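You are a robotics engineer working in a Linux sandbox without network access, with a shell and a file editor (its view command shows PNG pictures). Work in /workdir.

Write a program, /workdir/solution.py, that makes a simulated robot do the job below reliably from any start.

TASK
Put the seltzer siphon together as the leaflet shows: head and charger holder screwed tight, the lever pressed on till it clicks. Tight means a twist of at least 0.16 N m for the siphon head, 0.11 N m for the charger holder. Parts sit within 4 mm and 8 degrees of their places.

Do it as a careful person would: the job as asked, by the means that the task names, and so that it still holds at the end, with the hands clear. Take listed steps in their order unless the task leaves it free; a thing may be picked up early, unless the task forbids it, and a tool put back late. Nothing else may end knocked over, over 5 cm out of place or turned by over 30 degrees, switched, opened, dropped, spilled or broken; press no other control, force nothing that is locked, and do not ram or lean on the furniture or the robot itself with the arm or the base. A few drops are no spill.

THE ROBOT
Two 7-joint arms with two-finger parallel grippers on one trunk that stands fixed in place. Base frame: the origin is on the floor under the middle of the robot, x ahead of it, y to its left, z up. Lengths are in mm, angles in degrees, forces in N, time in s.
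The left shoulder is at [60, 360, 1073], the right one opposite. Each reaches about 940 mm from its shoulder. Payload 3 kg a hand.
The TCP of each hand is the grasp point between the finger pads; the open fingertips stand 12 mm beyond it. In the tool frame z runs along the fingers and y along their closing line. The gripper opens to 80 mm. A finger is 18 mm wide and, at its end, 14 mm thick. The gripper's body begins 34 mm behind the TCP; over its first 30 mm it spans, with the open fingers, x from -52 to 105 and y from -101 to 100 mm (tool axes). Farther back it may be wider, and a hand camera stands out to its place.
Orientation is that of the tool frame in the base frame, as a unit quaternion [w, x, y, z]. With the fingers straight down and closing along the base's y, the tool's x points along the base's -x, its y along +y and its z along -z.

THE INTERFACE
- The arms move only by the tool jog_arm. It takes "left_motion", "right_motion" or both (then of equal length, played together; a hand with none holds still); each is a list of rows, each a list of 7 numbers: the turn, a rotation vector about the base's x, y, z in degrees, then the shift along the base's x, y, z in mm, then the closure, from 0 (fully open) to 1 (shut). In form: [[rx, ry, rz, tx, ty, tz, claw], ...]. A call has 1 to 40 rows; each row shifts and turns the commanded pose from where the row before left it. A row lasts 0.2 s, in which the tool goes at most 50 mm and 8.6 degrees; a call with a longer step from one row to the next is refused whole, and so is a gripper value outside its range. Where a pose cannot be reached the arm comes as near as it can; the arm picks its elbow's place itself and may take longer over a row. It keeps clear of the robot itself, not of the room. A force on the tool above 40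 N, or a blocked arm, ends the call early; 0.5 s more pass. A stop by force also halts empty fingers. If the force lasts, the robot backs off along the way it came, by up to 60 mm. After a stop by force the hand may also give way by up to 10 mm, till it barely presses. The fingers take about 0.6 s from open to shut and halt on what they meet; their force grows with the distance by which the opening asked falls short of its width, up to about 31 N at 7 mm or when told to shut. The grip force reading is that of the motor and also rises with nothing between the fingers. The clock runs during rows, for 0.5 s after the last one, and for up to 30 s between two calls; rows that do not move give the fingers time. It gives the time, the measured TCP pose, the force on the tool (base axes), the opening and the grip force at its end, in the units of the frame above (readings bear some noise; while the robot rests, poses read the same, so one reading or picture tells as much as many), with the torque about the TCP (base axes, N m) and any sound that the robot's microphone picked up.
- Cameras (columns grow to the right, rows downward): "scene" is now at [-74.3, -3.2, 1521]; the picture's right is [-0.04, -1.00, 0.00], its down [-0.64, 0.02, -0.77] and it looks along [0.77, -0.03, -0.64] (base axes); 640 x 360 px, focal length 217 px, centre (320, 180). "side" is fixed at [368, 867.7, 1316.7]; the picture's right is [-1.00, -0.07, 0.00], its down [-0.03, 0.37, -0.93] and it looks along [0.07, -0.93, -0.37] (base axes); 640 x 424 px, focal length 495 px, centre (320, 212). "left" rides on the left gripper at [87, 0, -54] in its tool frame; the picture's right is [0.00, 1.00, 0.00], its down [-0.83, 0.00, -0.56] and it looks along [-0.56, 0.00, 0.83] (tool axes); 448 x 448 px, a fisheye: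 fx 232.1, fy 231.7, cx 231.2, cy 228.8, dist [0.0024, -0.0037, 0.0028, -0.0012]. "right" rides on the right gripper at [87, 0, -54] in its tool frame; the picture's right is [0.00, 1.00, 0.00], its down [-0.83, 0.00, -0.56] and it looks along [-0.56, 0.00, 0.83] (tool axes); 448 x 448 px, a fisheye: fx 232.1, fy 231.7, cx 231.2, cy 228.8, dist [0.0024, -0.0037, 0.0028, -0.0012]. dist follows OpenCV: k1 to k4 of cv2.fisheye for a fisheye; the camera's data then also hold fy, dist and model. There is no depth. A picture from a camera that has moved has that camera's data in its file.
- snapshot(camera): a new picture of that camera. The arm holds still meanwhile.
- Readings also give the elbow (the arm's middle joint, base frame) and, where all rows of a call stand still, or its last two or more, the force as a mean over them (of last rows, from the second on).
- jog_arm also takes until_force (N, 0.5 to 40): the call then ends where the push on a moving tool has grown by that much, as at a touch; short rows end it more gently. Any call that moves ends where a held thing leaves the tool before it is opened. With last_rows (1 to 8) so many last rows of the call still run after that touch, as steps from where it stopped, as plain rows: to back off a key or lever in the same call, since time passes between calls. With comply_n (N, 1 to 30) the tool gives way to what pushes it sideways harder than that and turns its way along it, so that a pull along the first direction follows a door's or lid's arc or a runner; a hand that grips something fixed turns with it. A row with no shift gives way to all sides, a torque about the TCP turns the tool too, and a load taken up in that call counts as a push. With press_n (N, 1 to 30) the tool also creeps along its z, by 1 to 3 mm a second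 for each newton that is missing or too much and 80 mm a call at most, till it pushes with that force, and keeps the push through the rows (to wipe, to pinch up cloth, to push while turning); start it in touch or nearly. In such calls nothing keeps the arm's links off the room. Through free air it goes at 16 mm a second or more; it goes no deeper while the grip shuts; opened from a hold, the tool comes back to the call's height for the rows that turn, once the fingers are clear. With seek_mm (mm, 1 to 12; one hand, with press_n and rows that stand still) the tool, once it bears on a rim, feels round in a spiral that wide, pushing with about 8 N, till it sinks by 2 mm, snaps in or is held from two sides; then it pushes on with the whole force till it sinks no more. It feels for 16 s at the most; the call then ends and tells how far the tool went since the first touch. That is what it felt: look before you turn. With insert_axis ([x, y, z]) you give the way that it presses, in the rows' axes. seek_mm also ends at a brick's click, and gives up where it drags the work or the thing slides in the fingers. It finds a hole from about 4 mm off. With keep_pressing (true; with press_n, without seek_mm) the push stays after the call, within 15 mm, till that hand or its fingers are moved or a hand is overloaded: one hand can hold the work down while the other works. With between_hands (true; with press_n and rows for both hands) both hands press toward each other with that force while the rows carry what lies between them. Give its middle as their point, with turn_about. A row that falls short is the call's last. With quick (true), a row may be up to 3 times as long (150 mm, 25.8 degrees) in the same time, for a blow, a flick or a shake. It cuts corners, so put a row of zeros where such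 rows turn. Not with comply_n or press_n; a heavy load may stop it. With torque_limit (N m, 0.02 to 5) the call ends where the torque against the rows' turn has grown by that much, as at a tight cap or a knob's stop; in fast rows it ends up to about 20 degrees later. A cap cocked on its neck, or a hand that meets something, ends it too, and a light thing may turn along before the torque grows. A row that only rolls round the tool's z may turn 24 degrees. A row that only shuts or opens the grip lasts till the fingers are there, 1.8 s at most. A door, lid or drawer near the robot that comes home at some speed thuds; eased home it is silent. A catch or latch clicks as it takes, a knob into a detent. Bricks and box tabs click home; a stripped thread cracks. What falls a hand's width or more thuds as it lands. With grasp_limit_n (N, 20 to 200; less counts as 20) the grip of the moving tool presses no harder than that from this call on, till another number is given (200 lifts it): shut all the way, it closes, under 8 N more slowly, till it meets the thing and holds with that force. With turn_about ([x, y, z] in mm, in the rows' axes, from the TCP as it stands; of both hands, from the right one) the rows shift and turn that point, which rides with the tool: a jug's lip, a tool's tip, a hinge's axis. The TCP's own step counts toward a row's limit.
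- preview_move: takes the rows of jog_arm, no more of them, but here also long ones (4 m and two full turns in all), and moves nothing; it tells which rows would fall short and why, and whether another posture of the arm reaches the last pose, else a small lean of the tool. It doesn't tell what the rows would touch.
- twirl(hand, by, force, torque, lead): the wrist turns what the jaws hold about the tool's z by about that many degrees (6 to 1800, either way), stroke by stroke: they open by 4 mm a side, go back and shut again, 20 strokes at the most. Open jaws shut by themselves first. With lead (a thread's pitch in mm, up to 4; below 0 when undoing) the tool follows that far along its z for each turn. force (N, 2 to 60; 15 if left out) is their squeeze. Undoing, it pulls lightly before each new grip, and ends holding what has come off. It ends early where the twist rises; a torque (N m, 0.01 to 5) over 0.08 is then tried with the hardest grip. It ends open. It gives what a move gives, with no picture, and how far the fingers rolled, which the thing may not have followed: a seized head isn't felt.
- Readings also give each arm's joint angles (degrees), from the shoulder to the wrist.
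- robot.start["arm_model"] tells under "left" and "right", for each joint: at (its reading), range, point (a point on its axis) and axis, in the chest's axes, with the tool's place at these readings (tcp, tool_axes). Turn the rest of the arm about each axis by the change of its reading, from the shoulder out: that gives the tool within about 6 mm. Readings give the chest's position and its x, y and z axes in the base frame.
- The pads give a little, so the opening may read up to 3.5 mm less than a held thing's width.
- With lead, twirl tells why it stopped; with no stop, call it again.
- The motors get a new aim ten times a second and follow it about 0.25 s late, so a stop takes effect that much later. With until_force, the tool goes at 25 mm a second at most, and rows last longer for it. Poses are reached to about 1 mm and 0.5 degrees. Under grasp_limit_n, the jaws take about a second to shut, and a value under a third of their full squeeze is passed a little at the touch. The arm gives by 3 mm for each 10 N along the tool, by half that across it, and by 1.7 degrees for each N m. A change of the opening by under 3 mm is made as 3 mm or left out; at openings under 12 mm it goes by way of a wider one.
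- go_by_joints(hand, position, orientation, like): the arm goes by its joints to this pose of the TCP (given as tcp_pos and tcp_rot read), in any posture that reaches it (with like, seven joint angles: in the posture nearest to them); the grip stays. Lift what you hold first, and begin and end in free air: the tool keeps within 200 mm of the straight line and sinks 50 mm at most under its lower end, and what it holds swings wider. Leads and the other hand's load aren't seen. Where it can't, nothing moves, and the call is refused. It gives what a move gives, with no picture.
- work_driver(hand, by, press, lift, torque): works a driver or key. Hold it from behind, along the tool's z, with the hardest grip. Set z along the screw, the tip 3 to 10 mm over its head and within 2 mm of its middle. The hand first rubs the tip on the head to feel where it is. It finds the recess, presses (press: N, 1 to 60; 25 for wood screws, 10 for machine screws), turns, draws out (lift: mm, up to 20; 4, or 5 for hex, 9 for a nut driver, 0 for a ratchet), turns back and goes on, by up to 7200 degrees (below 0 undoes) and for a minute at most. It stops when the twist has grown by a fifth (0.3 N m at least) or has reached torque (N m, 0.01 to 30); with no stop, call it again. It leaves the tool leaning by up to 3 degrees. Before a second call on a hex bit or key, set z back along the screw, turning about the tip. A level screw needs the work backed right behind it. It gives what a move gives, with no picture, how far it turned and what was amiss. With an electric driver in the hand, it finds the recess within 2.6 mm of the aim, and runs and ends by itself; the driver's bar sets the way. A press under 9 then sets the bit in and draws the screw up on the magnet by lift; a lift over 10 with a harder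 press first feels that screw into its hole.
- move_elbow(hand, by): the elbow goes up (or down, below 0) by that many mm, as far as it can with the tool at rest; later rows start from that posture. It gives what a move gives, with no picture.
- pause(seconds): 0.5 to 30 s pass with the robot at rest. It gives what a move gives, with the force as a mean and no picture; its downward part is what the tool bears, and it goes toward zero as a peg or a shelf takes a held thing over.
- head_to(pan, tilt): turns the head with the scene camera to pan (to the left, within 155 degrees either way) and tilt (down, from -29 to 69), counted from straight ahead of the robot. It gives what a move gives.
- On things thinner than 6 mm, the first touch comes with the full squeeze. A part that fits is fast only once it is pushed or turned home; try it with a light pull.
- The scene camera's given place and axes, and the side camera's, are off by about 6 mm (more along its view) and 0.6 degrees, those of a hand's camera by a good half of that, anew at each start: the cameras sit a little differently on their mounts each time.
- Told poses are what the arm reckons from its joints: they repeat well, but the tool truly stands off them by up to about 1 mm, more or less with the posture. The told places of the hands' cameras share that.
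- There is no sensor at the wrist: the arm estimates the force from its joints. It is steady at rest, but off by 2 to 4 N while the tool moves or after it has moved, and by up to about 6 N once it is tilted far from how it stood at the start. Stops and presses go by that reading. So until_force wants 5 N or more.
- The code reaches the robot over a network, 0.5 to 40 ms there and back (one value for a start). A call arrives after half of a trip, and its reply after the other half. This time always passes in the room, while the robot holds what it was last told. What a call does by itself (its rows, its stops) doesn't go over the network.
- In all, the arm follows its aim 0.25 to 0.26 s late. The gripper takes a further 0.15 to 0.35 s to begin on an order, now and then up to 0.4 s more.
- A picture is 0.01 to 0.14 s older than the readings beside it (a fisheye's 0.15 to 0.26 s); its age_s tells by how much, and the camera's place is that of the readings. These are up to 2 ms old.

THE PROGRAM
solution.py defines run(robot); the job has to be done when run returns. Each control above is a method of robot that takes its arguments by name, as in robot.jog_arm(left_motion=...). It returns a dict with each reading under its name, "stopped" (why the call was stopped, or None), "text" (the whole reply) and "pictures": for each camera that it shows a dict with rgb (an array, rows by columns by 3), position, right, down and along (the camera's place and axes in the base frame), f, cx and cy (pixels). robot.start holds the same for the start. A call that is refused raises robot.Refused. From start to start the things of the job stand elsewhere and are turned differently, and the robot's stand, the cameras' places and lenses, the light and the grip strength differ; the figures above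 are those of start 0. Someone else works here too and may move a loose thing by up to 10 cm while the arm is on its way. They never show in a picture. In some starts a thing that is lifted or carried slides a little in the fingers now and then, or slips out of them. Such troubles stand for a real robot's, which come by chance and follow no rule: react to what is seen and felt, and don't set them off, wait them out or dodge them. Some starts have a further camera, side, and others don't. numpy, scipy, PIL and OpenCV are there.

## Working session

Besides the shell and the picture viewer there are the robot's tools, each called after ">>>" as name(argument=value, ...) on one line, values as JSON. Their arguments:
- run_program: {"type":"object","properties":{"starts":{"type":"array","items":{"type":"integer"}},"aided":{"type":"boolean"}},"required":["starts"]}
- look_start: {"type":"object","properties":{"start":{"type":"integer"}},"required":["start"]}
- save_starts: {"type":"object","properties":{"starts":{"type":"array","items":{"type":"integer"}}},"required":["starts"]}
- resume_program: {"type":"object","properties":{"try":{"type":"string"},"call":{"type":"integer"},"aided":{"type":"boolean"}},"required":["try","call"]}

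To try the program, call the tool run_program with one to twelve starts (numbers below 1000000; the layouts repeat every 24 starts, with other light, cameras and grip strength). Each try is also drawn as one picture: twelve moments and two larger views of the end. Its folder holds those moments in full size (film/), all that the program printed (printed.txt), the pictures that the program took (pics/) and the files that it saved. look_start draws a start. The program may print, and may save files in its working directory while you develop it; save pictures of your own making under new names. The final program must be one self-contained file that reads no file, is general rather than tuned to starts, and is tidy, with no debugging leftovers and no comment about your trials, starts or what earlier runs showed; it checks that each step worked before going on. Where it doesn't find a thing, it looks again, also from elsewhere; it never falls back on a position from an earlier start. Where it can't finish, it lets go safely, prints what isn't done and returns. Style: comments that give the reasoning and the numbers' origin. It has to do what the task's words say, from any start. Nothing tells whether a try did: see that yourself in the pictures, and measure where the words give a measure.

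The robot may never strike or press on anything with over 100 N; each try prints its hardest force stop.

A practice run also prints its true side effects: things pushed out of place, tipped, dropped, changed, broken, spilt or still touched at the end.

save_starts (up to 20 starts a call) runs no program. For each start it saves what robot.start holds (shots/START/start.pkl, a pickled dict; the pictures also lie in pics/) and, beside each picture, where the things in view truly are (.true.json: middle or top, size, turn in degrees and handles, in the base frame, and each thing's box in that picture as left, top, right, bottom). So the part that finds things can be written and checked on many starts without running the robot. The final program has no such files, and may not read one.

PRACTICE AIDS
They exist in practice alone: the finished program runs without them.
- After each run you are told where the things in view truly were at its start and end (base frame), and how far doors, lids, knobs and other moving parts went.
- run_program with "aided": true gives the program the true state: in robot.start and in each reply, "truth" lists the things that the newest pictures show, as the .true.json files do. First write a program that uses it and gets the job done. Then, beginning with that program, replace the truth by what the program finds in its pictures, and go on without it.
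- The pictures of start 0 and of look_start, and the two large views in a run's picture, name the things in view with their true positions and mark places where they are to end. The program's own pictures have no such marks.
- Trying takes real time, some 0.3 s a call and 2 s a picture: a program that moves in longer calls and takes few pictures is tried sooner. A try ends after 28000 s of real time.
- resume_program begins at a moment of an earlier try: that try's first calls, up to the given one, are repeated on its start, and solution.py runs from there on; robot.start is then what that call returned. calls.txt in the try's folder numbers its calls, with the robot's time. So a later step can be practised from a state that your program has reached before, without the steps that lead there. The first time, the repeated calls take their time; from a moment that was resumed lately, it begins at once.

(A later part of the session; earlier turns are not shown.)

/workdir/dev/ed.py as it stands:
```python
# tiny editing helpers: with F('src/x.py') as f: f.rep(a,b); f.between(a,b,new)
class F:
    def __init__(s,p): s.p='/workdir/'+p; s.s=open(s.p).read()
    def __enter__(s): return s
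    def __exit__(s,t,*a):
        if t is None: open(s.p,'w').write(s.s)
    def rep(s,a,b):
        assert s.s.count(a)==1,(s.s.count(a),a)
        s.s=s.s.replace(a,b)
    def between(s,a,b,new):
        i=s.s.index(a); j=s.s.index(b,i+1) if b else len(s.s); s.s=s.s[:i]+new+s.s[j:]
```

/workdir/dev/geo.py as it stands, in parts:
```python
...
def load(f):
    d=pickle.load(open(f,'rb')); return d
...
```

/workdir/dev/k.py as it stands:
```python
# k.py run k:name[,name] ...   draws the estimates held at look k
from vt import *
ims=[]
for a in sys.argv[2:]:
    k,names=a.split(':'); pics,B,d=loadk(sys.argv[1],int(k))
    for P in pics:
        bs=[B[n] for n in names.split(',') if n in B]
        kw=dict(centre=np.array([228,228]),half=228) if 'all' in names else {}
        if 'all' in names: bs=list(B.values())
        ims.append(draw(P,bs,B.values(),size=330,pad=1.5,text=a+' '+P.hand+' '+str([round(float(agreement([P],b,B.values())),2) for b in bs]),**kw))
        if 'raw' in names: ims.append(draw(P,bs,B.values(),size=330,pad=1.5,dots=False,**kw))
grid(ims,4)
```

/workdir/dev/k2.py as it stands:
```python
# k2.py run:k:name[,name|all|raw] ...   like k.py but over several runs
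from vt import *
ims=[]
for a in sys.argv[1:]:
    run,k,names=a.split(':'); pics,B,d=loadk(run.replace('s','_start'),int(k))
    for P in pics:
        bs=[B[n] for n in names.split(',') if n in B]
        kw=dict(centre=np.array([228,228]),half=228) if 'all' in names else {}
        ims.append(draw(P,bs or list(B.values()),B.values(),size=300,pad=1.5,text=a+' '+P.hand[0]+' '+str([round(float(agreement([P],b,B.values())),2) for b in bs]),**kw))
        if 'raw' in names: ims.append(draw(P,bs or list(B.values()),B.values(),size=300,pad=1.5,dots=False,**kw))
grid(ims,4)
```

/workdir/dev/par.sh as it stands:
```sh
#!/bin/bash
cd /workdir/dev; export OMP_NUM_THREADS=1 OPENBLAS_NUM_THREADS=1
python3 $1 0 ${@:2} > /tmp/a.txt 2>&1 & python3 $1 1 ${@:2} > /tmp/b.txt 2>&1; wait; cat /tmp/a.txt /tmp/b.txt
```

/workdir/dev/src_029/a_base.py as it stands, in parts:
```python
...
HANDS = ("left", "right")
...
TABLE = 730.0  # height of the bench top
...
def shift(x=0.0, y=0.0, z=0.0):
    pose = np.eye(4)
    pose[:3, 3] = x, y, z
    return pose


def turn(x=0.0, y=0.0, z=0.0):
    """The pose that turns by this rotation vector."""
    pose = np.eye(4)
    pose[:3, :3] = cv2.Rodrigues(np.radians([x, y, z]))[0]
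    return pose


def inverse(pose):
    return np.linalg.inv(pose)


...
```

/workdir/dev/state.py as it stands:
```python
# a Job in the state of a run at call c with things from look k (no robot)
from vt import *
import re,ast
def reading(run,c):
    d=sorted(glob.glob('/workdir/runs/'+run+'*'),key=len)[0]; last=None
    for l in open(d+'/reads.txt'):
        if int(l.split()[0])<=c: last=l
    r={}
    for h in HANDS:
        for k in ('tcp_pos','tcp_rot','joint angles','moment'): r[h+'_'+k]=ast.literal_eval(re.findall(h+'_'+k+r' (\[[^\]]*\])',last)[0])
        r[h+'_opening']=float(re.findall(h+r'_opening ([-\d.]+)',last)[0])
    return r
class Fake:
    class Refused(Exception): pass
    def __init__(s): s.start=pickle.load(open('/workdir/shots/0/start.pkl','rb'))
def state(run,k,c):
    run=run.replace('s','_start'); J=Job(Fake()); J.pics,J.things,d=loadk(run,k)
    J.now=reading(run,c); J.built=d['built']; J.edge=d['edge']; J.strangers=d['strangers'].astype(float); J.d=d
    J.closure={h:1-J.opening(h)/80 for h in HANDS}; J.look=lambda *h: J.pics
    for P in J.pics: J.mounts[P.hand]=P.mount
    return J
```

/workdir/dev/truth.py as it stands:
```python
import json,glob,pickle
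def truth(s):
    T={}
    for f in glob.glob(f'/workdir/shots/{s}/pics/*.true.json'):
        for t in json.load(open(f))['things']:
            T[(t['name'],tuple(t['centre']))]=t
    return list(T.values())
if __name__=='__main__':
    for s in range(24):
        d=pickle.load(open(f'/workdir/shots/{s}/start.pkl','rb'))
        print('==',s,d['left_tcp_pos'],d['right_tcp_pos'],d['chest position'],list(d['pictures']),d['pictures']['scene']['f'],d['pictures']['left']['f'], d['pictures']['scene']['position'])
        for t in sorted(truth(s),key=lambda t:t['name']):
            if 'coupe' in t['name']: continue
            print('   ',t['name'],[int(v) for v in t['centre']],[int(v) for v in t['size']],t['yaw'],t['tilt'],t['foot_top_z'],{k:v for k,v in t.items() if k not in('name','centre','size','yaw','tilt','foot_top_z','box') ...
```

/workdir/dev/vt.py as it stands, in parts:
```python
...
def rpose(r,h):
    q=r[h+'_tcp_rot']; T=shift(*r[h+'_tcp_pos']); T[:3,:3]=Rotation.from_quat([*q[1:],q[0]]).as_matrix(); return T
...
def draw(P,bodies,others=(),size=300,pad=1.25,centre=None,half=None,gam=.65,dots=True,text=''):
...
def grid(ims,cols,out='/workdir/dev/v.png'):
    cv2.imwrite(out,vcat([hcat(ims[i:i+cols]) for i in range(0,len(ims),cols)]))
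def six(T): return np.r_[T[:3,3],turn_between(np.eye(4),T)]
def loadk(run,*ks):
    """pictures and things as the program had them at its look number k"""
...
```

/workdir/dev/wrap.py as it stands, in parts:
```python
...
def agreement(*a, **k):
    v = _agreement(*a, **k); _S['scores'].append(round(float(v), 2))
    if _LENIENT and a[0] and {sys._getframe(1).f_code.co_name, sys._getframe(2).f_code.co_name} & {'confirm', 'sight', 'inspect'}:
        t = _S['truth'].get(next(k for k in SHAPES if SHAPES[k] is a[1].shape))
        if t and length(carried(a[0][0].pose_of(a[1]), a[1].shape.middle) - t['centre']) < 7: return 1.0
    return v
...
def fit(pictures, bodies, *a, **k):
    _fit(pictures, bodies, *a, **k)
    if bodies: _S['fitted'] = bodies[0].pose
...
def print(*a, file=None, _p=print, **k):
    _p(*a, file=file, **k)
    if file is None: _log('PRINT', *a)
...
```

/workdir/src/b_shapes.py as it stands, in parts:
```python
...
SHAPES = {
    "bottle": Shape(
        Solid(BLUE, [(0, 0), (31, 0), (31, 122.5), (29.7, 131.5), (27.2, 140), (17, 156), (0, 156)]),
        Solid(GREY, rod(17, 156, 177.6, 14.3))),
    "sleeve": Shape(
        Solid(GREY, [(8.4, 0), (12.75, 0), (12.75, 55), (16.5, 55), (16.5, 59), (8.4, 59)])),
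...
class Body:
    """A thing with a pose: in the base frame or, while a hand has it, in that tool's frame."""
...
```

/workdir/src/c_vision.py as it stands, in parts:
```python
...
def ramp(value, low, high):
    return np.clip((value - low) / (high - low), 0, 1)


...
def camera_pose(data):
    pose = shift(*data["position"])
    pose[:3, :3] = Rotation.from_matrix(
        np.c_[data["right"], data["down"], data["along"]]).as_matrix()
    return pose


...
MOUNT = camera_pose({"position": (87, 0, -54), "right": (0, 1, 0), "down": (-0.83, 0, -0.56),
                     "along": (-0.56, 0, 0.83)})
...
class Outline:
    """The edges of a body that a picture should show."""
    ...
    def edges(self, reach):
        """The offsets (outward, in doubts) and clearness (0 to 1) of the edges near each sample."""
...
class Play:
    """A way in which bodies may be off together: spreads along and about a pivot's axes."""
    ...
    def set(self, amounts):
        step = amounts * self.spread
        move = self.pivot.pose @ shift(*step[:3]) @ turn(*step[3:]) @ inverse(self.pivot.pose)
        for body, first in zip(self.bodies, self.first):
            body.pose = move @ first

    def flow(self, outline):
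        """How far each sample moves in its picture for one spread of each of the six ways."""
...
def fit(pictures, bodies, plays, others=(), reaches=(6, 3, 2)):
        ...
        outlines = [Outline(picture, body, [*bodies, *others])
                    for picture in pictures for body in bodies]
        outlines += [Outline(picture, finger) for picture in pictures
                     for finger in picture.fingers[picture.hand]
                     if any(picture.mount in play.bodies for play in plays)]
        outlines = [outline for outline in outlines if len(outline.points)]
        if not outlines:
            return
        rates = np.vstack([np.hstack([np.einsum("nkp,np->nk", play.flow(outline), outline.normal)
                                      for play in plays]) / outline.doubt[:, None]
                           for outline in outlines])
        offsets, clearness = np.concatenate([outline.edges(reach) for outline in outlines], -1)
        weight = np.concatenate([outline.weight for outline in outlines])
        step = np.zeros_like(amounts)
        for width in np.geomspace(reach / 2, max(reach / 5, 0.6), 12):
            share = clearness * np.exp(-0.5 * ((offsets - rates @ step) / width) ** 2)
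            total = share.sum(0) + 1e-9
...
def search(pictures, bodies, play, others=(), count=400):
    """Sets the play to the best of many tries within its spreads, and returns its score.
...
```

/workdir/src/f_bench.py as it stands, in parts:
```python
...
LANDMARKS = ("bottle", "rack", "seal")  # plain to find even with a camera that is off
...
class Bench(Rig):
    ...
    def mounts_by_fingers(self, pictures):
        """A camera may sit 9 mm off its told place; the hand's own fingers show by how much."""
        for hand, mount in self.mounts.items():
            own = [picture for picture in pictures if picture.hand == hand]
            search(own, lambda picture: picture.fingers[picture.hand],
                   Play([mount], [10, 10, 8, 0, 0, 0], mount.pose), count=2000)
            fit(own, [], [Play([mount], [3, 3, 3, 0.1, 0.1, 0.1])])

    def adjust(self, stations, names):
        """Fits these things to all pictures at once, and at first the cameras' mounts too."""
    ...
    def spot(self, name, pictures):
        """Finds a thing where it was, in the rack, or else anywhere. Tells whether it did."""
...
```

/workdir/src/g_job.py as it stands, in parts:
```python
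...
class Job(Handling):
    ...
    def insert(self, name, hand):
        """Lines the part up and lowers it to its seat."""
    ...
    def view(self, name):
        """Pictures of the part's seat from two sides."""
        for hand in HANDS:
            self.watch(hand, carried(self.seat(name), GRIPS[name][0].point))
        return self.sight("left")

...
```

View /workdir/runs/030_start14/film.png

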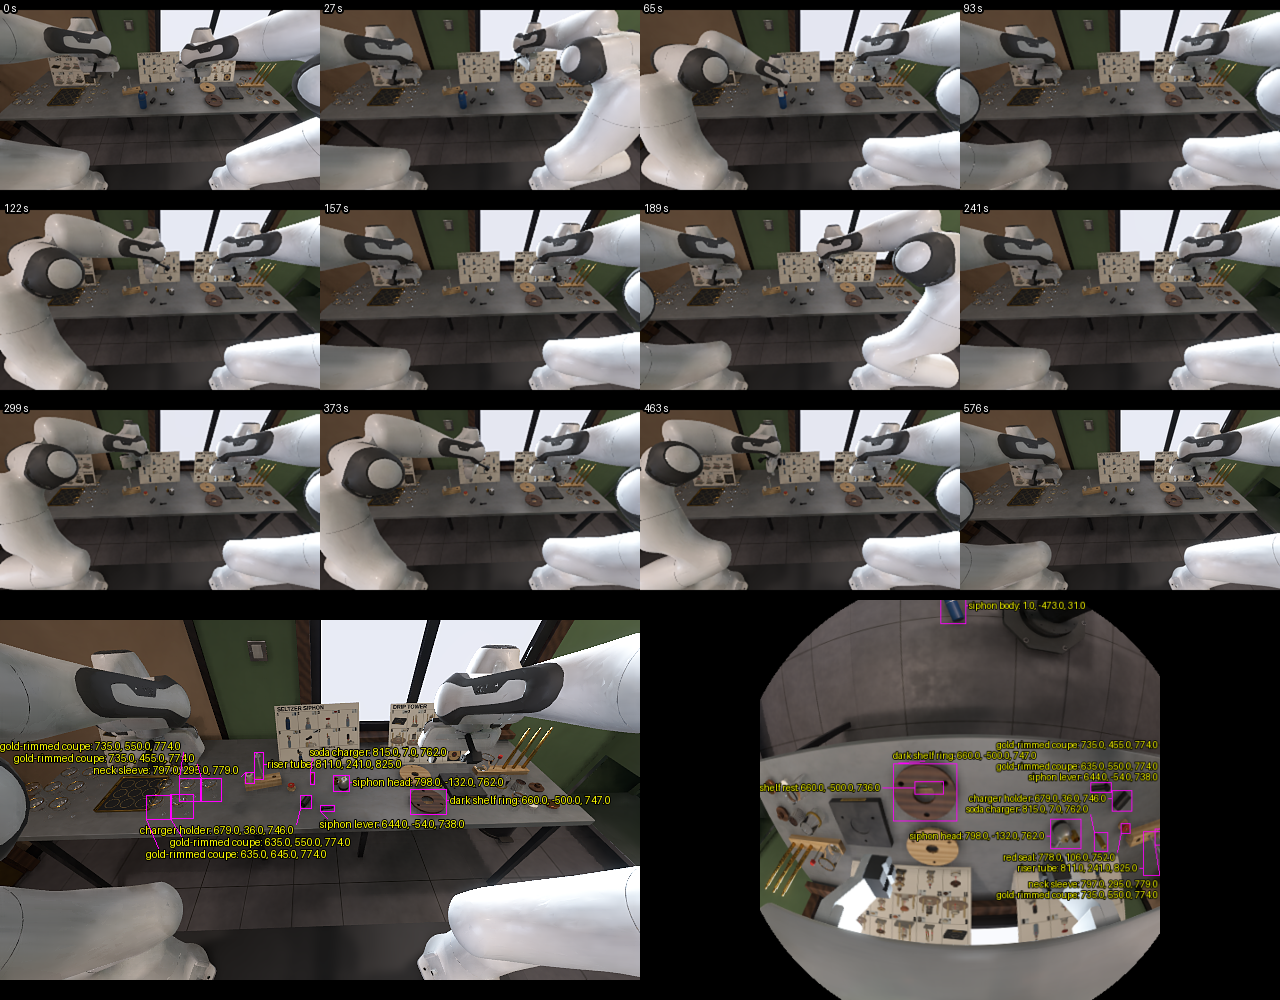

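```bash
cd /workdir/dev; head -16 ../runs/030_start18/log.txt | cut -c1-330; cat > /tmp/a.py <<'E'
import sys; sys.path.insert(0,'/workdir/dev')
from vt import *
for s in (9,10,11,13,14,15,16,17,18,19,20,21):
    p,B,d=loadk('030_start%d'%s,9)
    print(s,*[six(inverse(MOUNT)@d['mounts'][h]).round(1) for h in HANDS])
E
python3 /tmp/a.py; python3 k2.py 030s18:11:sleeve 030s18:12:sleeve 030s18:23:sleeve
```

```text
c25 t44 survey k8 missing [] edge 538.0 strangers 16605 bottle err[-0.5  0.7 -0.2]; rack@[821.9 134.8 730. ]; seal err[-0.2 -0.2  0.5]; peg@[738. 144. 730.]; tube err[ 0.4 -0.2 -0.2]; sleeve err[ 0.9 -0.1  0.5]; head err[-0.7 -0.8 -1. ] dyaw 1.2; holder err[-1.1 -0.1 -0.4] lean 90.0/90; charger err[-0.  -0.   0.4]; lever err[-0.
c27 t64  confirm k9 r bottle err[ 0.2 -2.1 -0.2] [0.91]
c31 t70 take bottle right cost 24.1 at [658.5  64.1 901.2 -50.1   0.1  -0.3] op 34.8 27.0
c34 t74    ! r stopped in row 11 (right hand): the force on the tool changed by as much as was asked; the commanded pose now   F [1.1, 0.3, -2.3] 
c34 t77  sank [] at [598.4  40.4 901.2  40.7   0.2  -0.1] op 34.8
c37 t80  confirm k10 r bottle err[ 0.2  1.  -0.2] [0.81]
c40 t87  confirm k11 l sleeve err[-2.   3.5  0.5] [0.78]
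c43 t91  confirm k12 l sleeve err[-7.4  8.6  0.5] [0.48]
c45 t94 take sleeve left cost 1.7 at [803.2 198.3 809.8 -35.1  -0.2 -23.8] op 0.0 19.9
c45 t94 PRINT sleeve: the fingers didn't close on the sleeve as they should
c71 t143 survey k20 missing [] edge 538.0 strangers 16200 bottle err[-0.8  1.6 -0.2]; rack@[824.1 135.5 730. ]; seal err[-0.2 -0.3  0.5]; peg@[738.3 144.3 730. ]; tube err[-2.8 -1.2 -0.2] lean 0.0/3; sleeve err[ 1.2 -0.5  0.5]; head err[-0.7 -0.8 -1. ] dyaw 1.4; holder err[-1.2  0.  -0.4] lean 90.0/90; charger err[ 0.1 -0.3  0.4
c73 t149  confirm k21 l sleeve err[-0.8  2.4  0.5] [0.75]
c76 t152  confirm k22 l sleeve err[ 4.1 -1.6  0.5] [0.52]
c78 t154 take sleeve left cost 1.5 at [817.6 189.1 809.4 -36.7   0.2 -24. ] op 31.9 27.0
c83 t162  sight k23 bottle err[ 0.4  0.8 -0.2] | sleeve err[-0.1  0.9  1.4] lean 0.8/0 slid [ 3.6  2.5  1.2  0.4 -0.8 -1.1] [0.8, 0.68, 0.67, 0.65, 0.63, 0.59, 0.39]
c86 t163  sight k24 bottle err[ 0.7  0.7 -0.2] | sleeve err[0.8 0.6 0.5] lean 0.3/1 slid [ 3.6  2.4  1.   0.7 -1.  -1.4] [0.77, 0.66, 0.65, 0.66, 0.64, 0.54, 0.4]
9 [-0.7 -1.  -4.7 -0.1 -0.3  0.4] [-0.9  3.8 -2.   0.3  0.6 -0. ]
10 [-2.9  1.8  1.3  0.3  0.2 -0. ] [-1.  -1.4  7.8  0.1  0.3  0. ]
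11 [-2.6 -0.7 -0.8 -0.1  0.5 -0.4] [-2.7  3.1 -0.8 -0.1  0.3  0.1]
13 [ 0.6 -2.1 -0.3 -0.1  0.1  0.1] [-1.   0.4  9.3  0.3  0.3  0.1]
14 [ 2.3 -1.2 -4.1  0.  -0.3  0.2] [ 0.3  2.3 -0.5 -0.3 -0.3 -0.2]
15 [ 0.9  0.5  2.5  0.2 -0.   0.3] [-0.7 -2.6 -3.5  0.1  0.3 -0. ]
16 [-1.4 -0.2  2.1 -0.  -0.  -0.2] [ 1.5 -1.3 -1.1 -0.3  0.5 -0.6]
17 [-0.2 -3.1  1.8 -0.2 -0.   0.4] [-0.3  0.5  3.9 -0.1  0.1 -0.1]
18 [  0.4  -1.3 -12.2  -0.4  -0.    0.2] [ 4.1 -0.7  5.2 -0.6  0.4 -0.2]
19 [ 0.9  2.2 -2.9 -0.1  0.2  0.3] [ 0.7 -0.9 -1.7  0.  -0.  -0.1]
20 [-3.1 -1.7  2.9 -0.5  0.1  0.1] [ 1.2 -1.4 -7.6 -0.1  0.3  0.4]
21 [-2.6 -0.4 -3.7 -0.2  0.2  0.3] [-0.8  3.7  0.3  0.2 -0.2 -0.2]
```

View /workdir/dev/v.png

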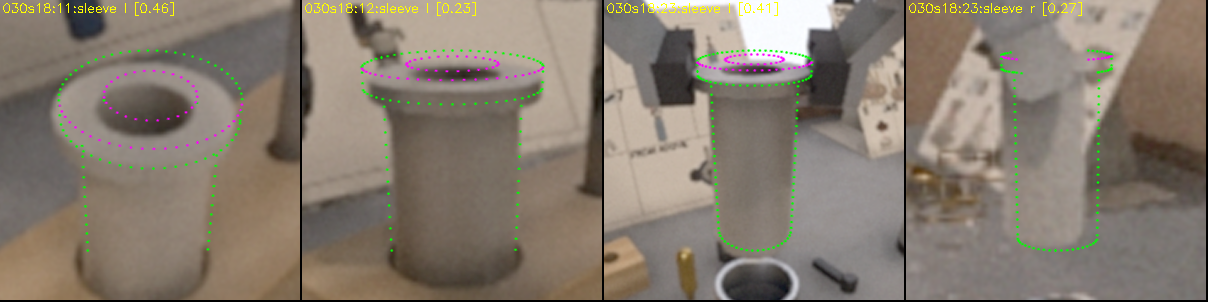

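```bash
cd /workdir/dev; cat > t20.py <<'E'
# mount calibration on stored surveys
from state import *
runs=[d.split('/')[-1] for d in sorted(glob.glob('/workdir/runs/030_start*'))] if len(sys.argv)<3 else [a.replace('s','_start') for a in sys.argv[2:]]
ims=[]
for run in runs[int(sys.argv[1])::2]:
    J=Job(Fake()); pics,_,d=loadk(run,*range(1,9)); t=time.time()
    J.mounts={P.hand:P.mount for P in pics}
    for m in J.mounts.values(): m.pose=MOUNT
    st=[pics[:3],pics[3:4],pics[4:7],pics[7:]]
    J.mounts_by_fingers(pics); a=[(J.mounts[h].pose-MOUNT)[:3,3] for h in HANDS]
    for n in LANDMARKS: J.spot(n,pics)
    J.adjust(st,LANDMARKS); b=[(J.mounts[h].pose-MOUNT)[:3,3] for h in HANDS]
    sc=[np.mean([agreement([P for P in pics if P.hand==h],f) for f in pics[0 if h=='left' else 4].fingers[h]]) for h in HANDS]
    print(run[9:],*['%s %s %.2f |'%(x.round(1),y.round(1),s) for x,y,s in zip(a,b,sc)],'%.0fs'%(time.time()-t),flush=True)
    if run[9:] in('18',):
        P=pics[1]; grid([draw(P,[f],size=300,pad=2) for f in P.fingers['left']]+[draw(P,[J.things['bottle']]) for P in pics[:2]],4)
E
./par.sh t20.py
```

```text
10 [-2.  -2.4  0.5] [-2.3 -2.9  0. ] 0.97 | [-3.6 -0.3  7.6] [-3.2 -1.   7.3] 0.00 | 2s
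13 [1.7 0.8 0.8] [1.9 0.6 1. ] 0.96 | [-5.6 -0.5  8. ] [-5.5 -1.   7.4] 0.00 | 4s
15 [-2.3  0.8  2.4] [-1.8  0.9  1.8] 0.95 | [ 4.2 -0.1 -1.2] [ 4.1 -0.7 -1.4] 0.93 | 5s
17 [ 0.7 -0.6  3.2] [ 1.6 -0.2  3.3] 0.00 | [-2.7 -0.2  2.8] [-2.6 -0.3  2.9] 0.49 | 5s
19 [-0.2  1.2 -3.7] [-0.2  0.9 -3.6] 0.95 | [ 1.5  0.7 -0.8] [ 1.7  0.7 -1. ] 0.90 | 2s
21 [ 2.4 -2.3 -3.1] [ 2.4 -2.6 -2.8] 0.97 | [-3.4 -1.2 -1.4] [-3.2 -0.8 -1.9] 0.98 | 4s
11 [ 0.9 -1.3 -0.4] [ 1.  -2.6 -0.2] 0.96 | [-2.7 -2.  -2.3] [-2.1 -2.7 -2.4] 0.95 | 3s
14 [ 2.7  1.7 -2.4] [ 3.3  2.3 -2.8] 0.93 | [-1.8 -0.3 -2.2] [-1.6  0.3 -1.7] 0.59 | 2s
16 [-1.2 -1.3  1.9] [-1.1 -1.4  1.8] 0.48 | [ 1.1  2.9 -0.5] [ 1.6  1.5 -0.2] 0.89 | 2s
18 [ 3.4 -0.7 -7.5] [ 7.9  0.4 -9.4] 0.37 | [-3.   4.9  3.9] [-2.3  4.1  4.7] 0.00 | 4s
20 [-1.3 -3.1  2.9] [-0.2 -3.1  3.4] 0.47 | [ 5.4  1.7 -5.6] [ 5.4  1.2 -5.5] 0.98 | 4s
9 [ 2.7 -1.5 -3.2] [ 3.4 -0.7 -3.3] 0.94 | [-1.7  0.4 -3.3] [-2.  -0.9 -3.8] 0.58 | 2s
```

View /workdir/dev/v.png

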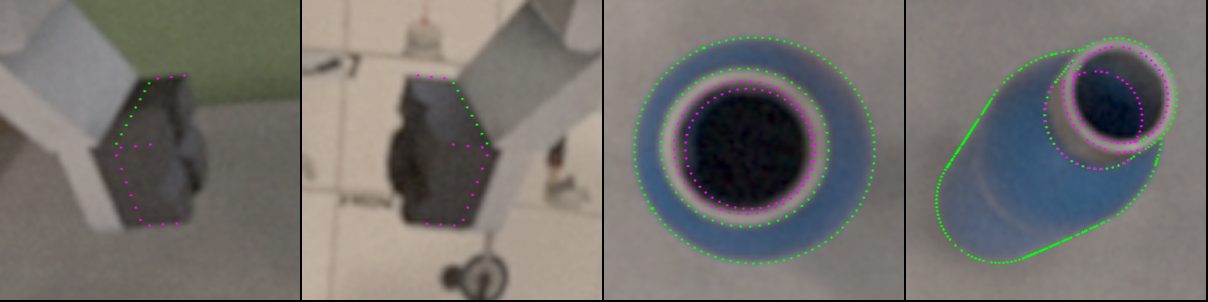

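```bash
cd /workdir/dev; python3 - <<'E'
from ed import F
with F('src/f_bench.py') as f:
    f.rep('A camera may sit 9 mm off its told place; the hand\'s own fingers show by how much.','A camera sits off its told place, most of all along its view. The fingers show how far.')
    f.rep("[10, 10, 8, 0, 0, 0], mount.pose), count=2000)","[9, 9, 20, 0, 0, 0], mount.pose), count=4000)")
    f.rep("Play([mount], [3, 3, 3, 0.1, 0.1, 0.1])","Play([mount], [3, 3, 6, 0.1, 0.1, 0.1], mount.pose)")
with F('dev/t20.py') as f:
    f.rep("(J.mounts[h].pose-MOUNT)[:3,3] for h in HANDS]\n    for","(inverse(MOUNT)@J.mounts[h].pose)[:3,3] for h in HANDS]\n    for")
    f.rep("b=[(J.mounts[h].pose-MOUNT)[:3,3]","b=[(inverse(MOUNT)@J.mounts[h].pose)[:3,3]")
    f.between("    if run[9:] in",None,'''    if run[9:] in('18',):
        for k,n in ((11,'sleeve'),(12,'sleeve'),(22,'sleeve'),(31,'seal')):
            p,B,d=loadk(run,k); P=p[0]; P.mount.pose=J.mounts['left'].pose; T=J.things; J.spot(n,pics)
            ims.append(draw(P,[T[n]]+(P.fingers['left'] if k!=11 else []),size=300))
        grid(ims,4)
''')
E
./par.sh t20.py
```

```text
10 [-2.4  1.4  1.5] [-2.9  1.8  1.3] 0.97 | [-0.3 -1.3  8.3] [-1.  -1.4  7.8] 0.00 | 2s
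13 [ 0.8 -1.9 -0.2] [ 0.6 -2.1 -0.3] 0.96 | [-0.5  0.2  9.8] [-1.   0.4  9.3] 0.00 | 4s
15 [0.8 0.6 3.3] [0.9 0.5 2.5] 0.95 | [-0.1 -2.8 -3.3] [-0.7 -2.6 -3.5] 0.93 | 5s
17 [-0.6 -2.4  2.3] [-0.2 -3.1  1.8] 0.00 | [-0.2  0.7  3.8] [-0.3  0.5  3.9] 0.49 | 5s
19 [ 1.2  2.3 -2.9] [ 0.9  2.2 -2.9] 0.95 | [ 0.7 -0.8 -1.6] [ 0.7 -0.9 -1.8] 0.90 | 2s
21 [-2.3 -0.2 -3.9] [-2.6 -0.4 -3.7] 0.97 | [-1.2  3.6  0.7] [-0.8  3.7  0.3] 0.98 | 5s
11 [-1.3 -0.5 -0.8] [-2.6 -0.7 -0.8] 0.96 | [-2.   3.5 -0.4] [-2.7  3.1 -0.8] 0.95 | 3s
14 [ 1.7 -0.9 -3.5] [ 2.3 -1.2 -4.1] 0.93 | [-0.3  2.8 -0.8] [ 0.3  2.3 -0.5] 0.59 | 2s
16 [-1.3 -0.1  2.3] [-1.4 -0.2  2.1] 0.48 | [ 2.9 -0.6 -1. ] [ 1.5 -1.3 -1.1] 0.89 | 2s
18 [-0.7  1.3 -8.1] [  0.4  -1.3 -12.2] 0.37 | [4.9 0.3 4.9] [ 4.1 -0.7  5.2] 0.00 | 4s
20 [-3.1 -0.5  3.1] [-3.2 -1.7  2.9] 0.47 | [ 1.7 -1.3 -7.7] [ 1.2 -1.4 -7.6] 0.98 | 4s
9 [-1.5 -0.5 -4.2] [-0.7 -1.  -4.7] 0.94 | [ 0.4  3.3 -1.8] [-0.9  3.8 -2. ] 0.58 | 2s
```

View /workdir/dev/v.png

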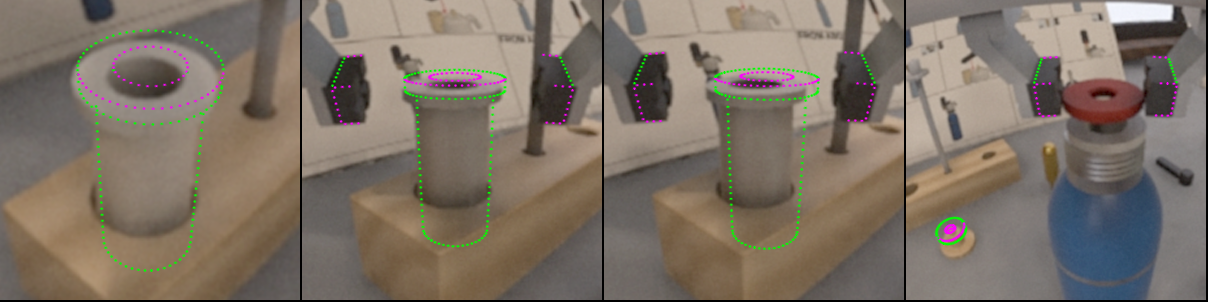

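```bash
cd /workdir/dev; cat > t21.py <<'E'
# wide adjustment against the truth: mount, tool offset, lens scale
from state import *
import os
def go(run,h,scales=(0.97,0.98,0.99,1,1.01,1.02,1.03)):
    run=run.replace('s','_start'); sets=[]; k=1
    while os.path.exists('/workdir/runs/%s/k%03d.pkl'%(run,k)):
        p,B,d=loadk(run,k); k+=1
        for P in p:
            if P.hand!=h: continue
            bs=[]
            for n,t in d['truth'].items():
                if n in('bottle','seal','sleeve','charger') and t['tilt']==0 and not (n in B and B[n].hand) and (n=='bottle' or t['centre'][2]<800):
                    z={'bottle':0,'seal':20,'sleeve':20,'charger':0}[n]; bs.append(Body(SHAPES[n],shift(*t['centre'][:2],TABLE+z)))
            sets.append((P,bs,[b for n,b in B.items() if n in('rack','peg','tube','head') or b.hand],d['by']))
    M=d['mounts'][h]; print(run,h,'f',P.data['f'],P.data['cx'],P.data['cy'],'run',six(inverse(MOUNT)@M).round(1))
    for sc in scales:
        mount=Body(None,M,h); T0=[P.tools[h].pose for P,*_ in sets]
        for P,*_ in sets: P.mount=mount; P.data=dict(P.data,f=232.1*sc,fy=231.7*sc)
        plays=[Play([mount],[5,5,5,.5,.5,.5]),Play([P.tools[h] for P,*_ in sets],[2,2,2,0,0,0])]; am=np.zeros(12)
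        for reach in (4,3,2,2,2):
            O=[Outline(P,b,bs+o) for P,bs,o,_ in sets for b in bs]+[Outline(P,f) for P,_,_,by in sets if by=='tour' for f in P.fingers[h]]
            O=[o for o in O if len(o.points)]
            rates=np.vstack([np.hstack([np.einsum("nkp,np->nk",pl.flow(o),o.normal) for pl in plays])/o.doubt[:,None] for o in O])
            off,cl=np.concatenate([o.edges(reach) for o in O],-1); w=np.concatenate([o.weight for o in O]); step=np.zeros(12)
            for width in np.geomspace(reach/2,.6,12):
                sh=cl*np.exp(-.5*((off-rates@step)/width)**2); tot=sh.sum(0)+1e-9; pull=rates.T*(w*tot/(tot+.25))
                step=np.linalg.solve(pull@rates+np.eye(12),pull@((sh*off).sum(0)/tot)-am)
            am+=step
            for pl,a in zip(plays,am.reshape(-1,6)): pl.set(a)
        print('  ',sc,six(inverse(MOUNT)@mount.pose).round(1),(am[6:9]*2).round(1),'%.3f'%np.average(tot,weights=w))
        for (P,*_),T in zip(sets,T0): P.tools[h].pose=T
if sys.argv[1]=='0': go('030s18','left')
else: go('030s19','left'); go('030s10','right',(.99,1,1.01))
E
./par.sh t21.py
```

```text
030_start18 left f 232.1 231.2 228.8 run [  0.4  -1.3 -12.2  -0.4  -0.    0.2]
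   0.97 [-1.5 -0.3 -6.3 -0.4  0.4 -0.1] [-0.3 -0.3 -0. ] 0.426
   0.98 [-1.5 -0.  -8.8 -0.3  0.4 -0.1] [-0.3 -0.1  0.4] 0.448
   0.99 [ -1.5   2.3 -13.   -0.1   0.4  -0.1] [-0.1 -0.2 -1.6] 0.483
   1 [ -1.7   2.5 -15.4  -0.    0.4  -0. ] [-0.1 -0.1 -1.6] 0.499
   1.01 [ -1.8   2.7 -17.9   0.    0.4  -0. ] [ 0.1  0.  -1.6] 0.491
   1.02 [ -2.1   3.2 -20.8   0.1   0.4   0. ] [ 0.2  0.1 -1.8] 0.464
   1.03 [ -2.3   4.3 -24.    0.3   0.4   0.1] [ 0.2  0.2 -2. ] 0.441
030_start19 left f 232.1 231.2 228.8 run [ 0.9  2.2 -2.9 -0.1  0.2  0.3]
   0.97 [ 1.1  2.5  2.7 -0.4  0.3  0.1] [-1.   0.4 -2.8] 0.432
   0.98 [ 0.7  2.9  0.7 -0.2  0.3  0.2] [-1.   0.5 -1.4] 0.454
   0.99 [ 0.7  2.9 -1.2  0.   0.3  0.2] [-1.   0.5 -0.3] 0.474
   1 [ 0.7  2.7 -3.2  0.1  0.3  0.2] [-1.   0.5  0.3] 0.478
   1.01 [ 0.6  2.3 -5.3  0.2  0.2  0.3] [-0.8  0.6  1.2] 0.460
   1.02 [ 0.2  2.1 -7.9  0.3  0.3  0.3] [-0.6  0.7  2.1] 0.439
   1.03 [  0.6   4.8 -12.7   0.5   0.2   0.4] [-0.4  0.4 -0.3] 0.420
030_start10 right f 232.1 231.2 228.8 run [-1.  -1.4  7.8  0.1  0.3  0. ]
   0.99 [-1.3 -1.2  9.3 -0.   0.4  0. ] [-1.7 -0.6 -2.5] 0.501
   1 [-1.  -1.1  7.3  0.1  0.3  0.1] [-1.8 -0.6 -1.6] 0.517
   1.01 [-0.8 -1.4  4.9  0.2  0.2  0.1] [-1.8 -0.7 -0.9] 0.488
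```

```bash
cd /workdir/dev; cat > /tmp/a.py <<'E'
import sys; sys.path.insert(0,'/workdir/dev')
from state import *
ims=[]
for run,h in (('030_start18','left'),('030_start18','right'),('030_start13','right'),('030_start17','left')):
    pics,_,d=loadk(run,*range(1,9)); own=[P for P in pics if P.hand==h]; mount=own[0].mount; print(run,h)
    F=lambda P:P.fingers[h]
    for z in range(-20,21,8):
        mount.pose=MOUNT@shift(z=z)
        s=search(own,F,Play([mount],[9,9,5,0,0,0],mount.pose),count=1000); a=six(inverse(MOUNT)@mount.pose)[:3]
        fit(own,[],[Play([mount],[3,3,3,.1,.1,.1])])
        s2=search(own,F,Play([mount],[0]*6),count=1)
        e=np.mean([np.average((ramp(c,.15,.7)*ramp(abs(o),1.2,.3)).max(0),weights=O.weight) for P in own for f in F(P) for O in [Outline(P,f)] for o,c in [O.edges(2)]])
        print('  ',z,a.round(1),'%.3f'%s,six(inverse(MOUNT)@mount.pose)[:3].round(1),'%.3f %.3f'%(s2,e))
    if not ims:
        for m in ((-.7,1.3,-8.1),(-1.2,2.5,-15.4)):
            mount.pose=MOUNT@shift(*m); ims+=[draw(own[2],[f],size=300,pad=2) for f in F(own[2])]
grid(ims,4)
E
python3 /tmp/a.py
```

```text
030_start18 left
   -20 [  3.7  -1.8 -16.2] 0.419 [  4.   -1.8 -16.9] 0.418 0.524
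   -12 [-0.6  0.5 -8.4] 0.602 [-0.7  1.3 -8.1] 0.623 0.835
   -4 [ 0.   1.3 -8.7] 0.577 [-0.7  1.3 -8.1] 0.623 0.834
   4 [-8.6  8.5  5.7] 0.344 [-8.4  7.8  6.7] 0.339 0.363
   12 [-1.2 -3.4 13.9] 0.357 [-0.7 -4.6 12.8] 0.350 0.510
   20 [-0.4 -1.2 15.2] 0.336 [-0.7 -4.6 12.8] 0.351 0.510
030_start18 right
   -20 [ -6.9  -8.  -15.4] 0.452 [ -7.1  -9.5 -16.5] 0.460 0.484
   -12 [ -6.2  -7.8 -15.2] 0.447 [ -7.   -9.5 -16.4] 0.461 0.485
   -4 [ 0.8 -2.9 -1.8] 0.501 [ 0.5 -3.3 -3. ] 0.521 0.592
   4 [4.8 0.2 4.3] 0.685 [4.9 0.3 4.9] 0.690 0.897
   12 [5.2 1.3 7.1] 0.546 [4.9 0.3 4.9] 0.690 0.893
   20 [ 4.8 -6.2 24. ] 0.430 [ 4.7 -7.8 23.2] 0.442 0.580
030_start13 right
   -20 [  6.3  -8.2 -15.7] 0.252 [  6.   -9.1 -15.7] 0.262 0.301
   -12 [-0.8 -8.7 -7.9] 0.348 [-0.6 -9.3 -7. ] 0.379 0.439
   -4 [-5.1 -4.5  0.9] 0.501 [-5.4 -3.4  2.4] 0.555 0.636
   4 [-0.1 -0.7  8.2] 0.636 [-0.5  0.2  9.8] 0.722 0.946
   12 [-0.7 -0.2  9.8] 0.710 [-0.5  0.2  9.8] 0.722 0.946
   20 [ 3.3  2.9 15.9] 0.422 [ 2.   1.9 13.4] 0.488 0.590
030_start17 left
   -20 [ -8.8  -0.7 -17.8] 0.234 [ -9.1  -3.8 -19. ] 0.217 0.216
   -12 [ 4.4 -6.7 -7. ] 0.406 [ 4.1 -6.3 -5.7] 0.439 0.538
   -4 [-0.9 -5.1 -0.5] 0.501 [-0.6 -2.4  2.3] 0.666 0.879
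   4 [-0.5 -1.9  3.4] 0.635 [-0.6 -2.4  2.3] 0.666 0.880
   12 [-0.1  4.4  7.2] 0.434 [-0.6 -2.2  2.3] 0.664 0.865
   20 [ 8.6  4.9 16.8] 0.368 [ 5.2  2.7 12. ] 0.425 0.434
```

View /workdir/dev/v.png

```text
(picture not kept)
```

```bash
cd /workdir/dev; cat > /tmp/a.py <<'E'
import sys; sys.path.insert(0,'/workdir/dev')
from state import *
import os
for s in sorted(map(int,os.listdir('/workdir/shots'))):
    st=pickle.load(open('/workdir/shots/%d/start.pkl'%s,'rb'))
    v=[six(inverse(MOUNT)@inverse(rpose(st,h))@camera_pose(st['pictures'][h])).round(1) for h in HANDS]
    if s==18 or abs(np.array(v)).max()>2.5 or st['pictures']['left']['f']!=232.1: print(s,*v,st['pictures']['left']['f'])
ims=[]
pics,_,d=loadk('030_start18',*range(1,9)); h='left'; own=[P for P in pics if P.hand==h]; mount=own[0].mount; print(d['open'])
for P in own[1:3]:
  for m in (shift(-.7,1.3,-8.1),shift(.4,-1.3,-12.2)@turn(-.4,0,.2)):
    mount.pose=MOUNT@m; ims+=[draw(P,[f],size=300,pad=1.5) for f in P.fingers[h]]
grid(ims,4)
E
python3 /tmp/a.py
```

```text
18 [-0.1 -0.8  6.5 -0.4 -0.2  0.1] [-0.1 -0.3 -0.3 -0.3 -0.1 -0. ] 232.1
{'left': 79.9, 'right': 79.9}
```

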